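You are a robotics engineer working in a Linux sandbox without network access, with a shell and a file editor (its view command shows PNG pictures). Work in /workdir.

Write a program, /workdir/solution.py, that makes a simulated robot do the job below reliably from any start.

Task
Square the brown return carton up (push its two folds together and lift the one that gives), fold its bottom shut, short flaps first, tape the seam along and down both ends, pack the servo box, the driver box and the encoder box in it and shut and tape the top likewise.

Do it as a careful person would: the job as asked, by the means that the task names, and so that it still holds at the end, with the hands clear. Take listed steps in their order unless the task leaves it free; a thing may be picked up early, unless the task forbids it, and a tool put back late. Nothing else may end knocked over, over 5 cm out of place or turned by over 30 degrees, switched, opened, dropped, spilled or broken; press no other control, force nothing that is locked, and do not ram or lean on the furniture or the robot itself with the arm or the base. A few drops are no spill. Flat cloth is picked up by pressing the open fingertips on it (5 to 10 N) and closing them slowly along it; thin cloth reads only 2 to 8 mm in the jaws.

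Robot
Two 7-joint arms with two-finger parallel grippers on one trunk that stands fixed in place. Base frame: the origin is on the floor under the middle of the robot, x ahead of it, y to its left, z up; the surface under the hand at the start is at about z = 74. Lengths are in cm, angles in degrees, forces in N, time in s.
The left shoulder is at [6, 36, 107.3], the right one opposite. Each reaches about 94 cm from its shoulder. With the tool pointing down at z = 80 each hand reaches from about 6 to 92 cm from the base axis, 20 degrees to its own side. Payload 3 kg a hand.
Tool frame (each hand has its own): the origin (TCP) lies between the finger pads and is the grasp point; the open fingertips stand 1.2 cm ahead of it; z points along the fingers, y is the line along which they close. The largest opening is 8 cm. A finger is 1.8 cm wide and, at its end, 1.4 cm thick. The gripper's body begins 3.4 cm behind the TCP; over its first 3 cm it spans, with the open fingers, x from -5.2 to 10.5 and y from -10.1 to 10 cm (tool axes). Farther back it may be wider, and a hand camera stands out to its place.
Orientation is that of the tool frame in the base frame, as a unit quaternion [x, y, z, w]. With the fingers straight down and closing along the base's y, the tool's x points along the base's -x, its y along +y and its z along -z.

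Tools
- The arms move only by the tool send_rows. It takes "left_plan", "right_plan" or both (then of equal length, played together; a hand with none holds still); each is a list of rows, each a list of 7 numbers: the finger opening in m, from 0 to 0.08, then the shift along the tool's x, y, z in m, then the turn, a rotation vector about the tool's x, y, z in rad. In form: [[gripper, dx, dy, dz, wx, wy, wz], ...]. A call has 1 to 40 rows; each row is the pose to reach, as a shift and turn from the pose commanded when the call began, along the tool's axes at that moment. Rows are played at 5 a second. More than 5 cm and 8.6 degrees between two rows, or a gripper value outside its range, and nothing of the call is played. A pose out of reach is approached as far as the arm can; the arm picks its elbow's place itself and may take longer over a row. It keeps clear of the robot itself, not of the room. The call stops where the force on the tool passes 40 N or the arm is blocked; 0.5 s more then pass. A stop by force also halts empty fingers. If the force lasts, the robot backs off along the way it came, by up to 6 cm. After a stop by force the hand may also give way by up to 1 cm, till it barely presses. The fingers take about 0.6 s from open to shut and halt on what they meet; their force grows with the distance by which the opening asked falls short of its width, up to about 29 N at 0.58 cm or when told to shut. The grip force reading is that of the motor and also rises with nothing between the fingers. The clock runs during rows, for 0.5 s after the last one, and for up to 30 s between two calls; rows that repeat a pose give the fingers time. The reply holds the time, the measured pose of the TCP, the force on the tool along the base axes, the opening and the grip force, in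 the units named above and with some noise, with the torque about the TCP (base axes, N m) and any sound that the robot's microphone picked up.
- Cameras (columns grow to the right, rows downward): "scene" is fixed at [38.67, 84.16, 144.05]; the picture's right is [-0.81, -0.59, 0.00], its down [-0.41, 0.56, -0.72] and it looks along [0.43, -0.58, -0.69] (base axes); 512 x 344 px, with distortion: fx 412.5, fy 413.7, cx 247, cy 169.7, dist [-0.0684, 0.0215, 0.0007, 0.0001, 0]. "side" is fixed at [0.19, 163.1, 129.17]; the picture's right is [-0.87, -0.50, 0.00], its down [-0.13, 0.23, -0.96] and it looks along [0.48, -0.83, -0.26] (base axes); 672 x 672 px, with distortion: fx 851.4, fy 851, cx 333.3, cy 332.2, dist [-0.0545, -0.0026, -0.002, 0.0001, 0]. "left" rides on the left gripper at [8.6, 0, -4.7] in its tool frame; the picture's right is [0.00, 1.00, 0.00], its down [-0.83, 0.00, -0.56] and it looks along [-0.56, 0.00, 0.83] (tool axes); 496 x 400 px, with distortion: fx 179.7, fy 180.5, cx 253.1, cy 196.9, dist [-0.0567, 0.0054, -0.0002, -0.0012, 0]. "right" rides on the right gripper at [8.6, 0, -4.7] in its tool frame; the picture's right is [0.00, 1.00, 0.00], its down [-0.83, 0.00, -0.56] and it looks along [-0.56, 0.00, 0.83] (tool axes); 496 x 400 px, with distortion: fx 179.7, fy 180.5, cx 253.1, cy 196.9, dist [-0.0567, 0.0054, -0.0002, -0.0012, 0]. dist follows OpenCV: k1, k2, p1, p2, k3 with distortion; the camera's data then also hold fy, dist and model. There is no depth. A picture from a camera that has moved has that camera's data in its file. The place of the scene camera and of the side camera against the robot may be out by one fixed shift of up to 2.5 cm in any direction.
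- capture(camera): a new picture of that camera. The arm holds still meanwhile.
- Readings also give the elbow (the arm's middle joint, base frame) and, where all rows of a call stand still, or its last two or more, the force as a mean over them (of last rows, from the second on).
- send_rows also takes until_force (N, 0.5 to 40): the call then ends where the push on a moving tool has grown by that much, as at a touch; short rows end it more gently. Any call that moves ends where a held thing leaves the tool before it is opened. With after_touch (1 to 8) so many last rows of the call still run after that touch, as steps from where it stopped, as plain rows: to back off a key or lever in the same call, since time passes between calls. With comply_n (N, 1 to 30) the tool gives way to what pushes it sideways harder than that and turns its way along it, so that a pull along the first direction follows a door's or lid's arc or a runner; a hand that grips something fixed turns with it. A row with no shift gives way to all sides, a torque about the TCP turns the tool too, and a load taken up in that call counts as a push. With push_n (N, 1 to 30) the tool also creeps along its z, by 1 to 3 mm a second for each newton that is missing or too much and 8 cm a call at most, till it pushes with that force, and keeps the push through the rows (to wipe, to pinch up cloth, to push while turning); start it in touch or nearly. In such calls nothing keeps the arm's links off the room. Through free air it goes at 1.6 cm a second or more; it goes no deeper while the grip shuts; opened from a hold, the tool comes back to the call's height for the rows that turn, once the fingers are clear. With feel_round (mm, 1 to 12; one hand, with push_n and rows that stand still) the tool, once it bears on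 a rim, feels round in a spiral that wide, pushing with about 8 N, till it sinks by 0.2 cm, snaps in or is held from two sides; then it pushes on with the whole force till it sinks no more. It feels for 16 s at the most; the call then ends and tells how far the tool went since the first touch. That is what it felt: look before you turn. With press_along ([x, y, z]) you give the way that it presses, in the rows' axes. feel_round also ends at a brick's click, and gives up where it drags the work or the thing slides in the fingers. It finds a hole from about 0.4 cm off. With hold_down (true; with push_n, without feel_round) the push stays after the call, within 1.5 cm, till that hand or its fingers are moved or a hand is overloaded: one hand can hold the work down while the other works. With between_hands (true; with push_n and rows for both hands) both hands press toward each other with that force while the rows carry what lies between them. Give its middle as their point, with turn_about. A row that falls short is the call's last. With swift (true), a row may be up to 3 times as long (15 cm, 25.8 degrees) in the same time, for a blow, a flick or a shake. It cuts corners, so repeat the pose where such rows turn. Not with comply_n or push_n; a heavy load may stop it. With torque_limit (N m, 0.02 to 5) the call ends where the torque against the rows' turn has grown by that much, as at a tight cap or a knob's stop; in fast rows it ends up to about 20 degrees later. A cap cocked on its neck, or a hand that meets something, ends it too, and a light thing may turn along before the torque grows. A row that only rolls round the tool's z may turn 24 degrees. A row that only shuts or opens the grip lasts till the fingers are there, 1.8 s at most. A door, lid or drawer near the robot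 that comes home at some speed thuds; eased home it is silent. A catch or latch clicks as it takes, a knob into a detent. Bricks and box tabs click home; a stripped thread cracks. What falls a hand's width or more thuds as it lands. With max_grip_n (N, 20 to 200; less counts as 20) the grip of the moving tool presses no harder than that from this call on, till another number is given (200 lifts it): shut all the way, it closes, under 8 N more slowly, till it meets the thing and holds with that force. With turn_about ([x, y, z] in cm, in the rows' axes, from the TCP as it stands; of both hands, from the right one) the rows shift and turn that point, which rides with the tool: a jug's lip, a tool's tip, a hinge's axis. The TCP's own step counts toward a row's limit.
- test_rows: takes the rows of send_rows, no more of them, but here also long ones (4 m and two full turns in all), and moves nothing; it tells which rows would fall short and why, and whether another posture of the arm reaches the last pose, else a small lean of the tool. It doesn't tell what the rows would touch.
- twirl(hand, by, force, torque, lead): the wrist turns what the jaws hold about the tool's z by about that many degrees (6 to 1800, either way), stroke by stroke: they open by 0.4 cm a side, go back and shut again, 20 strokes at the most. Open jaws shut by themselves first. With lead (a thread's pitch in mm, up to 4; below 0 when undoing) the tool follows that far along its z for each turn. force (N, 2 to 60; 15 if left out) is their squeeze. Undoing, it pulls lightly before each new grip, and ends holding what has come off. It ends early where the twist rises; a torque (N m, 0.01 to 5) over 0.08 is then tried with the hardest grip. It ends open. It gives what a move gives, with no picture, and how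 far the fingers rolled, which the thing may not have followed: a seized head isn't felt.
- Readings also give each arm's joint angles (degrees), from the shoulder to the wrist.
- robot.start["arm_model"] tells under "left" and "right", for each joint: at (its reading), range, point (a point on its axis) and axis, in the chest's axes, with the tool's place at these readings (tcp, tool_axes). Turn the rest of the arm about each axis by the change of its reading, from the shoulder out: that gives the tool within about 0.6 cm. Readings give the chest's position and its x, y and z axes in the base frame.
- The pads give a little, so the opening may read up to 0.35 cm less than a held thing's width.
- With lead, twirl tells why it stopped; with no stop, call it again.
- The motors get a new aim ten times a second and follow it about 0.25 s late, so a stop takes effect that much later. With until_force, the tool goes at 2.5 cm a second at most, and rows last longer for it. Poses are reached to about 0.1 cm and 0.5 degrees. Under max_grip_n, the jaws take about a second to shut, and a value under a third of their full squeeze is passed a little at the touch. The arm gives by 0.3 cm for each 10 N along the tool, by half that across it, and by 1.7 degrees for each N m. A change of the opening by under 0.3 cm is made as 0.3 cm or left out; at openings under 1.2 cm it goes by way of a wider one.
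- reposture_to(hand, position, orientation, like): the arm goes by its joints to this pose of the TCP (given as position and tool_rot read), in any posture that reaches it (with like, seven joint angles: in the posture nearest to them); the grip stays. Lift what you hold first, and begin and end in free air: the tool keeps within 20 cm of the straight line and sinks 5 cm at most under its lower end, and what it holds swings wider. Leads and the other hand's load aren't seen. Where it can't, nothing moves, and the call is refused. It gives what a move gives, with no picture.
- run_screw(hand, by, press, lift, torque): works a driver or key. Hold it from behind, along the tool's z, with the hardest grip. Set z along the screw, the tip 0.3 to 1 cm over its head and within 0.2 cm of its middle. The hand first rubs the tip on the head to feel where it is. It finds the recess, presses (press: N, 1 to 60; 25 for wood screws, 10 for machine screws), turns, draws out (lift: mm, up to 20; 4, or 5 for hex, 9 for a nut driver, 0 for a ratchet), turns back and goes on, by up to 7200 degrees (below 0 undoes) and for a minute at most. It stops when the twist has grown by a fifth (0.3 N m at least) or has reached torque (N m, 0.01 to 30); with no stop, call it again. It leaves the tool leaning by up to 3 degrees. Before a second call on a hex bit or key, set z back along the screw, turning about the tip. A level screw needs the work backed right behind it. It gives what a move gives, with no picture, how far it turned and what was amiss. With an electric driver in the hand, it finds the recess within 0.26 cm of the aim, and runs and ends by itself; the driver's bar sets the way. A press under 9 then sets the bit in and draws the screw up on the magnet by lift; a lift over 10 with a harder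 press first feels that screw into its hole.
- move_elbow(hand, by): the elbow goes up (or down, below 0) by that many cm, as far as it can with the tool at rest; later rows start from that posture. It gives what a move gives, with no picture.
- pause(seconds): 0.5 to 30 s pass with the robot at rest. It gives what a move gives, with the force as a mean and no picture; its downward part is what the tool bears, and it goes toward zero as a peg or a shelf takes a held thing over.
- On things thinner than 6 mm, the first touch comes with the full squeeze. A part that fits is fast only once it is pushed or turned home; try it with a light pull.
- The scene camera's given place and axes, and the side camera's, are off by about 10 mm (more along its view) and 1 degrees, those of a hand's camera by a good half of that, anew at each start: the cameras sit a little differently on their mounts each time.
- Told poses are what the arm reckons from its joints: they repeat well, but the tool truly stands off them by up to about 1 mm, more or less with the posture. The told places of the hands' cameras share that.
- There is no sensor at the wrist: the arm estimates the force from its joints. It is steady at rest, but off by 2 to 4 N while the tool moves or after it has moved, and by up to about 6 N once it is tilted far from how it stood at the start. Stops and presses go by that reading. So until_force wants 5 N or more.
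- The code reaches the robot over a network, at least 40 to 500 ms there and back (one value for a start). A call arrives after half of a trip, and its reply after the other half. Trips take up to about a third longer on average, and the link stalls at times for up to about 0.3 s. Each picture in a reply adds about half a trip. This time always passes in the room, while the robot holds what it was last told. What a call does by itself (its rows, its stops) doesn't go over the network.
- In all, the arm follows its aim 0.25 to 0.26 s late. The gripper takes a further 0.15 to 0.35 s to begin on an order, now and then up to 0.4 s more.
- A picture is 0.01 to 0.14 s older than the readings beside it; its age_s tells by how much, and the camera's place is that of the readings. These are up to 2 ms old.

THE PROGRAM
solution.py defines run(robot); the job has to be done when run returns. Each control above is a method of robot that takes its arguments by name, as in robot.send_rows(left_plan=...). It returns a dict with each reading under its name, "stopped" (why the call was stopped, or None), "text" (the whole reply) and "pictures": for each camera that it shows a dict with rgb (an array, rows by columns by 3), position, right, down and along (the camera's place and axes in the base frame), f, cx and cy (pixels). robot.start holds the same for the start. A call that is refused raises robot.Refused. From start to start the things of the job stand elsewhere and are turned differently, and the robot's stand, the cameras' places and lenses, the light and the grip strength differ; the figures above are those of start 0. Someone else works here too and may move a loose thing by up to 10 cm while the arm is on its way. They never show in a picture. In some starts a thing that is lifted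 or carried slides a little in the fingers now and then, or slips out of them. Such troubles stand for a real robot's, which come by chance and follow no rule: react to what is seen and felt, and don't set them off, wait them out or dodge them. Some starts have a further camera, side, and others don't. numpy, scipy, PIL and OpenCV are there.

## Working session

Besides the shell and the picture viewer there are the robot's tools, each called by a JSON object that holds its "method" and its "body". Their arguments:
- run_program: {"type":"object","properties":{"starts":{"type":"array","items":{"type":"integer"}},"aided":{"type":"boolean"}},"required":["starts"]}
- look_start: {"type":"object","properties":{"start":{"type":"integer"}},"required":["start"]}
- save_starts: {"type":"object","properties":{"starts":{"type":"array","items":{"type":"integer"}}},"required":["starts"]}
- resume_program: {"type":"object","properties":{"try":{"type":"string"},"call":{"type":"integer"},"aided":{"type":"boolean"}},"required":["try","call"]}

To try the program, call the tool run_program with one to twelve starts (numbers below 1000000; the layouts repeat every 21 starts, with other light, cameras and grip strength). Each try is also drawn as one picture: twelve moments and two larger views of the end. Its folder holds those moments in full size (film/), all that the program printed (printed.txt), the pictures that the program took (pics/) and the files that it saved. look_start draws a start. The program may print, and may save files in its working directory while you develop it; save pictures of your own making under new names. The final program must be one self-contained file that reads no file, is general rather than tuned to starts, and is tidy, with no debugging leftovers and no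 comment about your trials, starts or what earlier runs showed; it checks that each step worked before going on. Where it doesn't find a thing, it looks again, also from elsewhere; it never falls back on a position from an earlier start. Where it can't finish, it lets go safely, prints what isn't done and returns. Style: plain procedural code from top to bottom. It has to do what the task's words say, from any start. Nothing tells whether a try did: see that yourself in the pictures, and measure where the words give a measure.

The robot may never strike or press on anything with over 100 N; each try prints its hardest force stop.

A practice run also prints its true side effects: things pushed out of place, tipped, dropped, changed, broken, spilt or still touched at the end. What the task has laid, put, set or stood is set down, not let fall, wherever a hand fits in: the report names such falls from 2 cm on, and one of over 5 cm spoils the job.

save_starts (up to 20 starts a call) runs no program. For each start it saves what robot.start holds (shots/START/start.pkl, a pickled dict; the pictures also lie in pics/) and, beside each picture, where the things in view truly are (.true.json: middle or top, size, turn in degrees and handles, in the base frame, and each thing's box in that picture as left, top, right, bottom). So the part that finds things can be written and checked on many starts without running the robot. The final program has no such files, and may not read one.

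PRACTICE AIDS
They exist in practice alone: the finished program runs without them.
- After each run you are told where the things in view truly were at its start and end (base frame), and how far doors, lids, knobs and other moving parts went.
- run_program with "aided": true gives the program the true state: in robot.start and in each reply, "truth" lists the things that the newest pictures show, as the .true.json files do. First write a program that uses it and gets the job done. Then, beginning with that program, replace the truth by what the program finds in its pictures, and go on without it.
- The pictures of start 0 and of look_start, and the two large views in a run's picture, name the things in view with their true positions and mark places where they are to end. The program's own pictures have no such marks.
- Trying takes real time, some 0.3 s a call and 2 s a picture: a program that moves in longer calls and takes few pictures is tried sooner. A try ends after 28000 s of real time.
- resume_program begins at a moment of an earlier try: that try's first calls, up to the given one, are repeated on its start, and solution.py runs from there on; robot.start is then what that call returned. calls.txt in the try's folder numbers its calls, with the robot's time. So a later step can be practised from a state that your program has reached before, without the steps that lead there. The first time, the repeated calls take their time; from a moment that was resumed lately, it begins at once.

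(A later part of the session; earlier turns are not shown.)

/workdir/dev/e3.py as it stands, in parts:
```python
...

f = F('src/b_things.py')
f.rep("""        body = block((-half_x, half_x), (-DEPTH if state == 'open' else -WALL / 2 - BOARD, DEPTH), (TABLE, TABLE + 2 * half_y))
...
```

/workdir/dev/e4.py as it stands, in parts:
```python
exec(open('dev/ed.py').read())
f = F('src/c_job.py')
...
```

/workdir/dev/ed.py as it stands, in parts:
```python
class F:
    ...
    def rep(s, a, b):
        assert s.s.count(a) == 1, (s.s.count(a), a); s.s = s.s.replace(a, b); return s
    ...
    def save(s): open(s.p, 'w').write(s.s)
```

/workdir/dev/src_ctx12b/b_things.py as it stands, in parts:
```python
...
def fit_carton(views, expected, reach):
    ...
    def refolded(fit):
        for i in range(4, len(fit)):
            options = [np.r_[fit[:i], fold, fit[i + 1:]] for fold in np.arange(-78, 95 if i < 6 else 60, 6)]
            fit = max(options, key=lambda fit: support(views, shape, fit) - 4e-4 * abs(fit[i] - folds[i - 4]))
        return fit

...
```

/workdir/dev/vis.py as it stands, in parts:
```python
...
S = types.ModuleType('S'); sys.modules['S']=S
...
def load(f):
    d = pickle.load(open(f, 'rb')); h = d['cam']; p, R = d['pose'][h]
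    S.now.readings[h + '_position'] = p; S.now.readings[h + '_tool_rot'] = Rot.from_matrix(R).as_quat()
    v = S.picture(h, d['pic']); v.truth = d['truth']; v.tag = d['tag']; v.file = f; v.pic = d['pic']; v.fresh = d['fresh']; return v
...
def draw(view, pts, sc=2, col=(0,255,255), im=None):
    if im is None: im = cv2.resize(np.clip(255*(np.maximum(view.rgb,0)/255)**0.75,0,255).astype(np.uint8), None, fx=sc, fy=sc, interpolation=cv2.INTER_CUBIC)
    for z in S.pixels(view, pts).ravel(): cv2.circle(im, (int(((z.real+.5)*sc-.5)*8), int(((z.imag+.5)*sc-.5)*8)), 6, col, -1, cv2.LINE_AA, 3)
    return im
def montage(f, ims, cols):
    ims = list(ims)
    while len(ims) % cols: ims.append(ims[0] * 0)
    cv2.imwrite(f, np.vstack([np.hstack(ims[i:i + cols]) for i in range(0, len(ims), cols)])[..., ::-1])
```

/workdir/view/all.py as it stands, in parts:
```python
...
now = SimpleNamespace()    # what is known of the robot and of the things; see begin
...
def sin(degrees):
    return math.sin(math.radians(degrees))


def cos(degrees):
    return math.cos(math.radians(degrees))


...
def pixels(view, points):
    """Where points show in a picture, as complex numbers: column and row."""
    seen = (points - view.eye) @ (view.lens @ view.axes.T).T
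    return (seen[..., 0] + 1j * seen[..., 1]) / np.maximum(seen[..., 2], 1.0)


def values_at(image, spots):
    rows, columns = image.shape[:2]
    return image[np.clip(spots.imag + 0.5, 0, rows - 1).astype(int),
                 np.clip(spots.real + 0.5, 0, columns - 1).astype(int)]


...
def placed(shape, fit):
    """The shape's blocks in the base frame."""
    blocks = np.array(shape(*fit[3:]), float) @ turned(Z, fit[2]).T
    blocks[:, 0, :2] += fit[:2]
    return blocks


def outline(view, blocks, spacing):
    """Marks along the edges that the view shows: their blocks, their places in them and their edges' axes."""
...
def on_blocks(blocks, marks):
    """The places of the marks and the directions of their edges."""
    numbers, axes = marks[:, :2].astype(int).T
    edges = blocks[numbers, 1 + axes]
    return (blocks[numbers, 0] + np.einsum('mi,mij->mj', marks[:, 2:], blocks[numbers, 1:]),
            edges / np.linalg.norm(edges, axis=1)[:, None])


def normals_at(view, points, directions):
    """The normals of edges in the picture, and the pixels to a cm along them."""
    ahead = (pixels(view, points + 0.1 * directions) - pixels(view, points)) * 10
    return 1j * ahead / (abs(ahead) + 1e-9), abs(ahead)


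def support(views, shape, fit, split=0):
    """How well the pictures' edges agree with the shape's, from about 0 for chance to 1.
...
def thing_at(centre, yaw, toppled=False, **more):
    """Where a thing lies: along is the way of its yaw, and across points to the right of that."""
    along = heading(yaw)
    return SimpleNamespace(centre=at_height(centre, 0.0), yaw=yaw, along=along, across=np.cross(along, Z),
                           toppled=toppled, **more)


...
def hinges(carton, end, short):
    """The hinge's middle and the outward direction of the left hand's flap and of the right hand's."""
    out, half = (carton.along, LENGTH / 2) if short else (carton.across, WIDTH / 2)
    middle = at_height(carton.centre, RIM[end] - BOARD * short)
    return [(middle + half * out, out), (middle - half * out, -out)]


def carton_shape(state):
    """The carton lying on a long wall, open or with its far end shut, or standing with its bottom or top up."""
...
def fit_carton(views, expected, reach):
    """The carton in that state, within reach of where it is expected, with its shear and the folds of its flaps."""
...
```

```bash
cd /workdir; awk '/^#### 5/,/^116 /' runs/095_start196/log.txt | grep -v survey | cut -c1-230 | tail -36; for s in 175; do awk '/^#### 5/,/^#### 6/' runs/093_start$s/log.txt | grep -v survey | cut -c1-230 | tail -18; done; sed -n '/^246 /p;/^248 /p' runs/095_start185/calls.txt; grep -n "^24[5-8]" runs/095_start185/calls.txt | cut -c1-300
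```

```text
80 drag_flat:1114 L70.5,26.8,76.5 F2,0,-0 | C73.2,33.3,74.2_y-113_t0  stopped in row 1 (left hand): the force on the tool changed by as much as was asked; the commanded pose now lies on the row's line, as far along as the tool got
81 drag_flat:1118 L63.5,18.0,76.5 F1,0,8 | C63.4,25.1,74.2_y-90_t0  
82 drag_flat:1120 L63.2,17.9,88.0 F0,0,-2 |   
83 look_down:671 L61.8,21.0,96.2 F-1,-2,-1 |   
85 look_down:671 L60.0,19.1,96.2 F1,-2,1 |   
   found flat carton [63.56 18.  ] -90 s0.83 err [ 0.16 -0.1 ] -0.0
87 rest_both:255 L57.9,45.9,106.2 F-1,-2,-4 q10,-3,-20 |   
88 place_elbow:237 L58.1,46.0,106.0 F1,-2,-1 R58.0,-25.0,106.0 F-0,-1,0 |   
89 push_folds:1176 L63.4,37.7,80.5 F0,-2,0 o4.00 R63.6,-1.9,80.7 F0,-1,0 o4.00 |   
90 feel_table:1149 L63.5,37.6,75.8 F-1,-3,0 o4.00 |   
91 feel_table:1150 L63.5,37.6,75.3 F0,-2,-0 o4.00 |   stopped in row 12 (left hand): the force on the tool changed by as much as was asked; the commanded pose now lies on the row's line, as far along as the tool got
92 feel_table:1152 L63.6,37.8,75.6 F0,-2,-1 o4.00 |   
93 feel_table:1149 R63.6,-1.9,75.9 F-0,-0,1 o4.00 |   
94 feel_table:1150 R63.6,-1.9,75.4 F0,-2,1 o4.00 |   stopped in row 11 (right hand): the force on the tool changed by as much as was asked; the commanded pose now lies on the row's line, as far along as the tool got
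95 feel_table:1152 R63.5,-1.9,75.7 F-1,-2,0 o4.00 |   
96 push_folds:1179 L63.6,37.2,75.5 F0,-0,-0 o4.00 R63.5,-1.3,75.7 F0,-2,1 o4.00 |   
97 push_folds:1182 L63.5,35.9,75.5 F1,13,-2 o4.00 R63.7,-0.0,77.0 F-1,-15,0 o4.00 | C63.4,24.9,74.2_y-90_t0 lw=7  
98 sweep:1166 L63.6,34.8,75.4 F2,12,0 o4.00 R63.7,0.0,81.4 F-1,-12,3 o4.00 | C63.4,23.7,74.2_y-90_t0 lw=26  
99 sweep:1166 L63.5,29.2,75.7 F2,4,-2 o4.00 q-24,42,27 R63.6,1.4,88.2 F-0,-6,7 o4.00 | C63.4,17.9,74.5_y-90_t2 lw=69  
100 sweep:1166 L63.6,34.1,75.4 F0,7,-1 o4.00 R63.8,-0.1,82.5 F-2,-14,9 o4.00 | C63.4,23.0,74.2_y-90_t0 lw=31  
101 push_folds:1199 L63.6,38.1,77.4 F1,-1,-1 o4.00 R63.5,-2.5,81.9 F-0,-1,0 o4.00 | C63.4,23.3,74.2_y-90_t0 lw=24  
102 carton_views:756 L52.4,31.5,105.6 F2,-0,-1 R52.3,4.5,105.6 F0,-0,0 |   
   carton open [63.38 16.81] 90 sh-67 s0.69 [] err [-0.02 -0.12] -0.4
105 rest_both:255 L58.0,46.0,105.9 F0,-2,1 R58.0,-24.9,105.9 F-1,0,-0 |   
106 push_folds:1176 L63.5,36.2,80.3 F2,-2,-0 o4.00 q-23,32,21 R63.3,-2.7,85.6 F-0,-0,0 o4.00 |   
107 feel_table:1149 L63.5,36.2,75.8 F1,-2,1 o4.00 |   
108 feel_table:1150 L63.5,36.2,75.4 F0,-3,1 o4.00 |   stopped in row 11 (left hand): the force on the tool changed by as much as was asked; the commanded pose now lies on the row's line, as far along as the tool got
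109 feel_table:1152 L63.5,36.2,75.7 F1,-2,-2 o4.00 |   
110 push_folds:1179 L63.5,35.6,75.4 F2,-2,1 o4.00 R63.3,-2.1,80.5 F0,-1,0 o4.00 |   
111 push_folds:1182 L63.5,33.7,75.4 F-1,13,0 o4.00 q-21,39,20 R63.4,-0.8,81.6 F1,-12,3 o4.00 | C63.5,22.6,74.2_y-90_t0 lw=32  
112 sweep:1166 L63.5,27.6,81.7 F6,-0,-4 o4.00 q-58,60,55 R63.6,11.4,87.8 F-1,-2,-0 o4.00 | C63.6,16.9,78.1_y-90_t22 lw=135  stopped in row 36 (right hand): the force on the tool passed its limit at 40 N (the readings are from afte
TROUBLE 5 112 stopped in row 36 (right hand): the force on the tool passed its limit at 40 N (the readings are from after the stop); the commanded pose is now the measured one
113 rest:249 L58.0,46.2,106.0 F1,-2,-0 q-73,-5,60 | C63.4,31.3,84.1_y-89_t79 lw=79  
114 place_elbow:237 L58.0,46.0,106.0 F0,-0,2 R63.6,11.4,87.8 F-1,-0,-0 o4.00 |   
115 rest:249 R57.9,-25.0,106.0 F-1,-0,1 |   
116 carton_views:756 L52.5,31.4,105.6 F2,-2,-0 R52.4,4.6,105.6 F-0,-3,2 |   
82 sweep:1143 L64.0,29.8,75.7 F-1,6,-1 o4.01 R63.1,2.1,88.3 F0,-6,8 o4.00 | C63.5,18.5,74.6_y-92_t2 lw=70  
83 sweep:1143 L64.2,34.8,75.3 F-0,11,1 o4.00 R63.1,0.6,82.5 F-1,-14,10 o4.00 | C63.7,23.7,74.3_y-92_t0 lw=31  
84 push_folds:1174 L64.3,38.7,77.4 F-1,0,-0 o4.00 R62.8,-1.9,81.9 F0,1,1 o4.00 | C63.6,24.0,74.2_y-92_t0 lw=24  
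85 carton_views:745 L52.3,31.5,105.6 F-1,1,-1 R52.3,4.6,105.6 F-1,1,-0 |   
   carton open [63.41 18.  ] 88 sh-67 s0.69 [] err [0.03 0.38] -0.4
88 rest_both:251 L58.0,46.0,105.9 F-1,-1,-0 R58.0,-25.1,106.1 F0,0,1 |   
89 push_folds:1153 L64.2,37.2,80.4 F-1,-1,0 o4.00 R62.6,-1.4,85.8 F0,2,-2 o4.00 |   
90 feel_table:1127 L64.3,37.2,75.8 F-0,-0,1 o4.00 |   
91 feel_table:1128 L64.2,37.3,75.3 F-1,0,1 o4.00 |   stopped in row 13 (left hand): the force on the tool changed by as much as was asked; the commanded pose now lies on the row's line, as far along as the tool got
92 feel_table:1130 L64.2,37.2,75.6 F-0,1,0 o4.00 |   
93 push_folds:1156 L64.2,36.6,75.3 F0,1,1 o4.00 R62.7,-0.9,80.6 F1,0,-0 o4.00 |   
94 push_folds:1159 L64.2,34.9,75.4 F-1,17,-0 o4.00 R63.0,0.4,81.9 F0,-12,6 o4.00 | C63.8,23.8,74.2_y-92_t0 lw=30  
95 sweep:1143 L63.9,28.8,81.6 F-0,11,-4 o4.00 q-41,48,36 R63.5,12.5,87.9 F-2,-11,4 o4.00 | C63.6,17.6,77.7_y-92_t21 lw=135  
96 sweep:1143 L64.0,29.7,76.0 F-2,3,2 o4.00 q-24,42,25 R63.0,6.5,88.8 F1,0,2 o4.00 | C63.5,17.0,74.2_y-93_t0 lw=94  
97 push_folds:1174 L64.0,32.0,76.4 F1,-1,-1 o4.00 R62.6,0.4,92.3 F-0,0,-1 o4.00 | C63.4,17.0,74.2_y-93_t0 lw=80  
98 carton_views:745 L52.3,31.5,105.6 F0,1,0 q-21,-20,22 R52.4,4.5,105.6 F0,-0,1 |   
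   carton open [63.35 16.  ] 87 sh-9 s0.65 [] err [0.01 0.2 ] -0.3
#### 6 squaring the carton up t=206
246 624.2 s send_rows
248 627.6 s send_rows
245:245 622.8 s send_rows
246:246 624.2 s send_rows
247:247 626.1 s send_rows
248:248 627.6 s send_rows
```

```bash
cd /workdir; cat > dev/t4.py <<'E'
exec(open('dev/vis.py').read())
ims=[]
for run in ('runs/095_start197','runs/095_start184'):
    for f in sorted(glob.glob(run+'/fit_*.pkl')):
        d=pickle.load(open(f,'rb'))
        if d['state']=='bottom' and len(d['folds']) and d['folds'][0]>80 and d['folds'][2]<18: break
    fs=[glob.glob(run+'/look_%03d_*'%k)[0] for k in d['looks']]
    S.now.mount.update(pickle.load(open(fs[0],'rb'))['mount']); vs=[load(x) for x in fs]
    c=S.fit_carton(vs,S.thing_at(d['expected'][0],d['expected'][1],state='bottom',folds=d['folds']),5)
    shape=S.carton_shape('bottom'); fit=np.r_[c.centre[:2],c.yaw,c.shear,c.folds]; print(fit,c.score)
    for i in (4,5): print(i,' '.join('%d:%.0f'%(a,1000*S.support(vs,shape,np.r_[fit[:i],a,fit[i+1:]])) for a in range(-18,125,6)))
    if not ims:
        for v in vs:
            b=S.placed(shape,fit); ims.append(draw(v,S.on_blocks(b,S.outline(v,b,0.7))[0],3)[150:950,300:1200])
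montage('view/a.png',ims,2)
E
python3 dev/t4.py
```

```text
[ 68.54  18.36  90.05   0.03 106.44   4.68   2.46  -2.72] 0.5406856649824159
4 -18:508 -12:507 -6:486 0:503 6:510 12:509 18:490 24:493 30:476 36:491 42:491 48:495 54:505 60:491 66:498 72:506 78:509 84:515 90:522 96:538 102:540 108:541 114:541 120:541
5 -18:482 -12:481 -6:480 0:503 6:546 12:523 18:506 24:502 30:498 36:494 42:504 48:510 54:503 60:483 66:493 72:500 78:503 84:498 90:503 96:535 102:538 108:538 114:538 120:538
[ 63.49  17.92  89.52   0.34 120.57  11.79   1.96  -2.69] 0.5999351598101776
4 -18:535 -12:526 -6:545 0:548 6:583 12:579 18:565 24:564 30:565 36:554 42:557 48:556 54:580 60:579 66:569 72:573 78:570 84:578 90:579 96:603 102:604 108:604 114:604 120:604
5 -18:523 -12:520 -6:521 0:532 6:584 12:595 18:567 24:560 30:561 36:554 42:561 48:561 54:563 60:556 66:554 72:560 78:560 84:562 90:565 96:593 102:597 108:598 114:599 120:600
```

View /workdir/view/a.png

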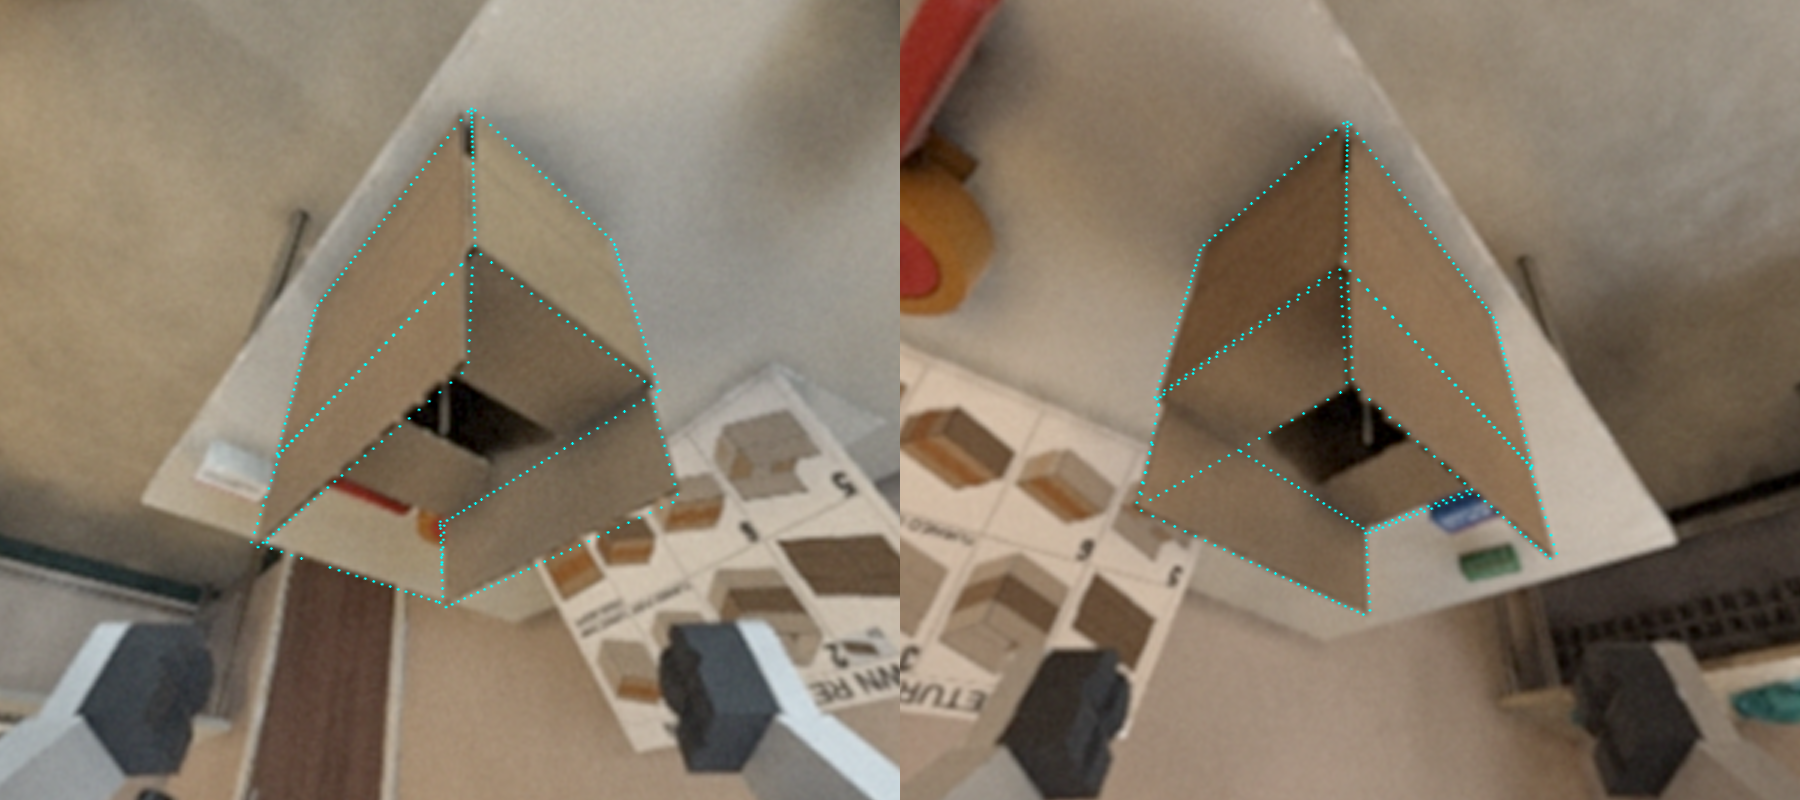

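```bash
cd /workdir; cat > dev/e5.py <<'E'
exec(open('dev/ed.py').read())
F('src/b_things.py').rep("np.arange(-78, 95 if i < 6 else 60, 6)", "np.arange(-78, 105 if i < 6 else 60, 6)").save()
E
python3 dev/e5.py; cat > dev/t5.py <<'E'
exec(open('dev/vis.py').read())
for run in sorted(glob.glob('runs/095_*'))[int(sys.argv[1])::2]:
    out=[]; done=set()
    for f in sorted(glob.glob(run+'/fit_*.pkl')):
        d=pickle.load(open(f,'rb')); st=d['state']
        if st not in S.RIM or not len(d['folds']): continue
        key=(st,tuple(np.round(d['folds'][:2])), bool(d['folds'][2]<18))
        if not (key[2] and key[1] in ((92,92),(58,58),(0,0))) or key in done: continue
        done.add(key)
        fs=[glob.glob(run+'/look_%03d_*'%k)[0] for k in d['looks']]
        S.now.mount.update(pickle.load(open(fs[0],'rb'))['mount']); vs=[load(x) for x in fs]
        c=S.fit_carton(vs,S.thing_at(d['expected'][0],d['expected'][1],state=st,folds=d['folds']),5)
        shape=S.carton_shape(st); fit=np.r_[c.centre[:2],c.yaw,c.shear,c.folds]; least=78 if st=='bottom' else 48; m=[]
        for i in (4,5):
            A=np.arange(-78,105,6); s=np.array([S.support(vs,shape,np.r_[fit[:i],a,fit[i+1:]]) for a in A])
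            m.append(round(1000*(s[A>=least].max()-s[A<least-12].max())))
        out.append('%s%d %s m%s'%(st[0],key[1][0],c.folds[:2].round().astype(int),m))
    print(run[5:],' | '.join(out),flush=True)
E
(timeout 560 python3 dev/t5.py 0 & timeout 560 python3 dev/t5.py 1; wait)
```

```text
095_start181 b0 [0 0] m[-37, 19] | b92 [95 96] m[11, 25] | t0 [-2  2] m[-23, 15] | t58 [56 59] m[80, 48]
095_start180 b0 [-1  4] m[-43, 22] | b92 [115 110] m[23, 6] | t0 [ 1 -2] m[-29, -7] | t58 [58 57] m[74, 59]
095_start183 b0 [ 3 -2] m[-35, -8] | b92 [121  87] m[31, 38] | t0 [ 1 -1] m[-27, 4] | t58 [58 87] m[86, 41]
095_start182 b0 [ 0 -3] m[-20, 9] | b92 [123 102] m[14, 1] | t0 [-1 -1] m[-25, -12] | t58 [61 62] m[62, 72]
095_start185 b0 [ 2 -2] m[-22, 0] | b92 [ 87 123] m[24, 27] | t0 [-1  0] m[-26, 6] | t58 [68 50] m[77, 14]
095_start184 b0 [-1 -2] m[-34, 0] | b92 [124 125] m[22, 0] | t0 [-1 -2] m[-30, -5] | t58 [ 59 109] m[67, 65]
095_start190 b0 [-1 -2] m[-25, -9] | b92 [ 96 120] m[34, 1] | t0 [-2  0] m[-11, -18] | t58 [ 60 102] m[77, 58]
095_start196 
095_start186 b0 [ 1 -2] m[-29, -10] | b92 [ 86 127] m[32, 34] | t0 [1 0] m[-35, -8] | t58 [58 58] m[83, 40]
095_start199 b0 [ 0 -2] m[-37, 1] | b92 [101 110] m[30, 17] | t0 [ 0 -6] m[-29, -1] | t58 [56 94] m[81, 56]
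095_start192 b0 [ 0 -3] m[-21, 4] | b92 [110  96] m[17, 1] | t0 [-2 -1] m[-16, 1] | t58 [108 121] m[68, 69]
095_start197 b0 [-4 -2] m[-15, -8] | b92 [117 126] m[31, -10] | t0 [-2 -2] m[-19, -1] | t58 [110  65] m[78, 68]
```

```bash
cd /workdir; cat > dev/t6.py <<'E'
exec(open('dev/vis.py').read())
from scipy.ndimage import maximum_filter
def tips(carton):
    folds = np.arange(-20, 116, 2); res = []
    for hinge, out in S.hinges(carton, carton.state, True):
        tp = hinge + S.FLAP * (np.outer(np.cos(np.radians(folds)), S.Z) - np.outer(np.sin(np.radians(folds)), out))
        points = tp[:, None] + np.outer(np.arange(-1, 4, 0.3), carton.across)
        prof = []
        for view in carton.views:
            normals = S.normals_at(view, points, carton.across)[0]
            prof.append(maximum_filter((S.values_at(view.lines, S.pixels(view, points)) / normals ** 2).real.mean(axis=1), 5))
        res.append(np.min(prof, axis=0))
    return folds, res
for run in (sorted(glob.glob('runs/095_*')) + sorted(glob.glob('runs/093_*')))[int(sys.argv[1])::2]:
    out=[]; done=set()
    for f in sorted(glob.glob(run+'/fit_*.pkl')):
        d=pickle.load(open(f,'rb')); st=d['state']
        if st not in S.RIM or not len(d['folds']): continue
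        key=(st,tuple(np.round(d['folds'][:2])), bool(d['folds'][2]<18))
        if not (key[2] and key[1] in ((92,92),(58,58),(0,0))) or key in done: continue
        done.add(key)
        fs=[glob.glob(run+'/look_%03d_*'%k)[0] for k in d['looks']]
        S.now.mount.update(pickle.load(open(fs[0],'rb'))['mount']); vs=[load(x) for x in fs]
        c=S.fit_carton(vs,S.thing_at(d['expected'][0],d['expected'][1],state=st,folds=d['folds']),5)
        A,res=tips(c); least=78 if st=='bottom' else 48
        tr=[round(vs[1].truth['brown return carton %s %s flap'%(n,st)]['now']) for n in ('left','right')]
        out.append('%s%s '%(st[0],tr)+' '.join('%d:%.0f/%.0f'%(A[r.argmax()]+4,100*r[A>=least].max(),100*r[A<least-12].max()) for r in res))
    print(run[5:8],run[-3:],' | '.join(out),flush=True)
E
(timeout 570 python3 dev/t6.py 0 & timeout 570 python3 dev/t6.py 1; wait)
```

```text
095 181 b[0, 0] 0:2/93 -4:9/45 | b[96, 94] 96:92/4 94:87/14 | t[0, 0] 0:9/94 -2:17/46 | t[58, 64] 56:97/12 66:88/56
095 180 b[0, 0] -2:-1/95 0:9/86 | b[95, 96] 94:97/14 96:93/20 | t[1, 0] 4:4/92 -6:32/83 | t[60, 59] 62:98/14 64:85/62
095 182 b[0, 0] 0:11/96 -8:0/89 | b[94, 95] 94:98/3 96:91/11 | t[0, 1] 6:-0/95 -6:-11/85 | t[60, 62] 60:98/4 68:81/62
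095 183 b[0, 0] 2:10/97 -6:5/63 | b[97, 95] 96:97/22 96:90/14 | t[0, 0] 2:16/93 -6:7/71 | t[60, 62] 58:96/6 64:89/51
095 185 b[0, 0] 0:9/93 -2:4/59 | b[95, 93] 96:95/12 96:93/6 | t[0, 0] 0:15/90 -4:20/55 | t[58, 60] 62:97/12 56:72/59
095 184 b[0, 0] -2:1/96 2:-14/81 | b[95, 94] 96:98/10 96:92/10 | t[0, 0] -2:1/97 -6:2/75 | t[58, 60] 64:99/4 66:81/66
095 190 b[0, 0] -2:-6/97 2:-6/62 | b[96, 93] 96:82/5 90:78/-0 | t[0, 0] -4:0/95 -2:-18/81 | t[59, 61] 64:98/2 66:87/37
095 196 
095 186 b[0, 0] 0:18/96 -6:-8/75 | b[94, 97] 94:95/5 98:92/12 | t[0, 0] 0:2/96 -6:8/71 | t[59, 62] 56:97/9 64:84/61
095 192 b[0, 0] 8:22/93 -4:-0/64 | b[95, 94] 98:94/14 98:93/11 | t[0, 0] 8:5/84 -2:4/69 | t[59, 61] 66:96/8 72:71/44
095 199 b[0, 0] 0:23/94 -4:12/79 | b[97, 94] 98:96/23 96:92/5 | t[0, 0] 4:14/86 -6:25/65 | t[57, 60] 60:98/10 68:71/62
095 197 b[0, 0] -4:14/93 0:-1/74 | b[91, 97] 94:96/4 100:93/2 | t[1, 1] 4:13/94 -2:43/69 | t[59, 61] 68:97/11 68:88/52
093 169 b[0, 0] -2:5/97 2:14/91 | b[95, 97] 96:96/7 98:90/4 | t[0, 0] 0:0/94 4:5/78 | t[60, 60] 64:99/4 64:85/64
093 168 b[0, 0] 2:3/98 -8:-4/73 | b[98, 92] 98:95/2 94:86/22 | t[0, 1] -2:9/97 -2:19/76 | t[59, 62] 60:99/10 68:81/50
093 171 b[0, 0] -2:6/96 -2:-7/60 | b[96, 96] 96:94/13 94:84/11 | t[0, 0] 0:18/94 4:24/70 | t[58, 61] 58:98/14 62:66/56
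093 170 b[0, 0] 2:0/94 -6:12/84 | b[98, 94] 100:96/4 96:91/11 | t[0, 0] -4:-1/95 0:16/87 | t[58, 62] 60:97/10 64:86/58
093 173 b[0, 0] -4:3/92 0:18/75 | b[98, 95] 98:96/1 94:93/30 | t[0, 0] -2:8/92 -6:3/84 | t[60, 61] 60:98/19 66:80/61
093 172 b[0, 0] 0:11/96 0:7/88 | b[95, 95] 96:96/1 94:92/12 | t[0, 0] -4:1/94 -2:11/74 | t[57, 61] 64:98/9 64:77/63
093 175 b[0, 0] 0:1/98 -8:1/62 | b[96, 92] 94:97/6 94:90/10 | t[0, 0] 6:25/95 2:1/81 | t[59, 61] 60:99/7 66:84/52
093 174 b[0, 0] 0:13/89 -6:13/64 | b[96, 96] 96:94/14 96:94/14 | t[0, 0] 0:19/92 -6:1/54 | t[59, 62] 58:93/16 64:70/60
093 177 b[0, 0] -2:11/92 -6:23/57 | b[96, 96] 96:94/8 96:90/10 | t[0, 0] -4:16/84 -4:10/61 | t[59, 61] 60:98/5 68:73/53
093 176 b[0, 0] 0:15/96 -6:30/80 | b[96, 94] 96:95/10 96:94/11 | t[0, 1] 4:29/95 4:11/43 | t[57, 62] 64:97/14 70:75/39
093 179 b[0, 0] -2:15/94 -6:8/70 | b[98, 92] 98:97/7 92:88/7 | t[1, 0] -2:19/95 -4:3/69 | t[58, 60] 60:99/4 66:79/58
093 178 b[0, 0] -4:-13/96 -2:3/72 | b[96, 95] 96:98/21 94:90/5 | t[0, 0] -2:13/94 4:11/52 | t[59, 62] 60:97/5 64:87/58
```

```bash
cd /workdir; wc -l src/*.py; grep -n "^def " src/c_job.py; cat dev/t6.py; cat dev/go
```

```text
  257 src/a_base.py
  103 src/b_look.py
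  121 src/b_model.py
  322 src/b_things.py
  918 src/c_job.py
 1721 total
4:def box_axes(camera_yaw, raise_camera, roll=0.0):
10:def box_grip(hand, box, height, tilts):
23:def packing_grip(hand, name, box):
28:def shut_jaws(hand, name):
33:def pick_up(hand, name, pose, width):
47:def release(hand, gap):
51:def put_down(hand, pose, height):
61:def drag_box(hand, name, box, way):
76:def shift_box(name, box):
93:def free_places(hand, name, box):
102:def extent(box, size, direction):
107:def in_the_way(name, box):
116:def move_aside(name):
130:def look_inside(hand, carton, name):
153:def packing_pose(name, size, carton):
173:def fetch(name, carton):
190:def pack(name):
226:def gun_grip(gun):
232:def turn_gun_over(gun):
249:def find_gun():
259:def take_gun():
267:def lay_gun(place):
279:def gun_park():
283:def park_gun():
288:def roller_at(point, seam, slope):
301:def drag_flat():
322:def on_folds(corner, e, angle, gap, opened):
342:def feel_table(hand, pose):
355:def push_folds(centre, e, opened, most, least):
399:def square_up():
417:def roll_over(carton, start, end, rolls, lean=8.0, opening=4.0, lift=5.0):
446:def check_state(state):
451:def stand_bottom_up():
460:def lay_on_wall():
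470:def packing_place():
475:def stand_upright():
487:def on_flap(hinge, out, fold, lean, radius, camera_side, faces=(-FINGER_WIDTH / 2, FINGER_WIDTH / 2), board=BOARD):
504:def arc(start, end):
508:def fold_short_flaps(carton, most):
527:def on_long_flap(hand, carton, end, fold, gap=0.0):
535:def fold_long_flaps_together(carton):
547:def fold_long_flaps_in_turn(carton):
562:def shut_end(short_most, short_rest, short_least, fold_long_flaps):
577:def inside_flap(hand, carton, short, spread):
586:def brace_wall(hand, carton, short):
599:def spread_flaps(carton, short, most):
625:def open_top():
636:def gun_waiting(lift=0.0):
641:def wait_with_gun(*via):
648:def end_hold(carton, height, along, twist=0.0):
654:def side_hold(carton, height, aside):
660:def press_on(hold, push):
671:def press_flaps(carton, height, push, along=7.0):
678:def lift_off():
682:def slide_carton(centre, yaw, off, askew):
711:def run_tape(carton):
780:def bare_places(carton):
804:def tape_seam(end, gun_place):
830:def back_off():
852:def steps():
870:def let_go():
878:def attempt(name, step):
891:def begin(robot):
910:def run(robot):
exec(open('dev/vis.py').read())
from scipy.ndimage import maximum_filter
def tips(carton):
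    folds = np.arange(-20, 116, 2); res = []
    for hinge, out in S.hinges(carton, carton.state, True):
        tp = hinge + S.FLAP * (np.outer(np.cos(np.radians(folds)), S.Z) - np.outer(np.sin(np.radians(folds)), out))
        points = tp[:, None] + np.outer(np.arange(-1, 4, 0.3), carton.across)
        prof = []
        for view in carton.views:
            normals = S.normals_at(view, points, carton.across)[0]
            prof.append(maximum_filter((S.values_at(view.lines, S.pixels(view, points)) / normals ** 2).real.mean(axis=1), 5))
        res.append(np.min(prof, axis=0))
    return folds, res
for run in (sorted(glob.glob('runs/095_*')) + sorted(glob.glob('runs/093_*')))[int(sys.argv[1])::2]:
    out=[]; done=set()
    for f in sorted(glob.glob(run+'/fit_*.pkl')):
        d=pickle.load(open(f,'rb')); st=d['state']
        if st not in S.RIM or not len(d['folds']): continue
        key=(st,tuple(np.round(d['folds'][:2])), bool(d['folds'][2]<18))
        if not (key[2] and key[1] in ((92,92),(58,58),(0,0))) or key in done: continue
        done.add(key)
        fs=[glob.glob(run+'/look_%03d_*'%k)[0] for k in d['looks']]
        S.now.mount.update(pickle.load(open(fs[0],'rb'))['mount']); vs=[load(x) for x in fs]
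        c=S.fit_carton(vs,S.thing_at(d['expected'][0],d['expected'][1],state=st,folds=d['folds']),5)
        A,res=tips(c); least=78 if st=='bottom' else 48
        tr=[round(vs[1].truth['brown return carton %s %s flap'%(n,st)]['now']) for n in ('left','right')]
        out.append('%s%s '%(st[0],tr)+' '.join('%d:%.0f/%.0f'%(A[r.argmax()]+4,100*r[A>=least].max(),100*r[A<least-12].max()) for r in res))
    print(run[5:8],run[-3:],' | '.join(out),flush=True)
#!/usr/bin/env python3
"""go FROM TO [run] [tries]: builds the stage driver; with a run, its state before step FROM"""
import sys, glob, base64, pickle, ast
a = sys.argv[1:]; st = ''
if len(a) > 2 and a[2] != '-':
    raw = open(glob.glob('/workdir/runs/%s*/state_%02d.pkl' % (a[2], int(a[0])))[0], 'rb').read(); st = base64.b64encode(raw).decode(); print('resume at call', pickle.loads(raw)[0])
s = ''.join(open(f).read() for f in sorted(glob.glob('/workdir/src/*.py')) + ['/workdir/dev/aid.py', '/workdir/dev/drv.py'])
s += 'FROM, TO, TRIES, STATE = %s, %s, %s, %r\n' % (a[0], a[1], a[3] if len(a) > 3 else 1, st)
ast.parse(s); open('/workdir/solution.py', 'w').write(s)
```

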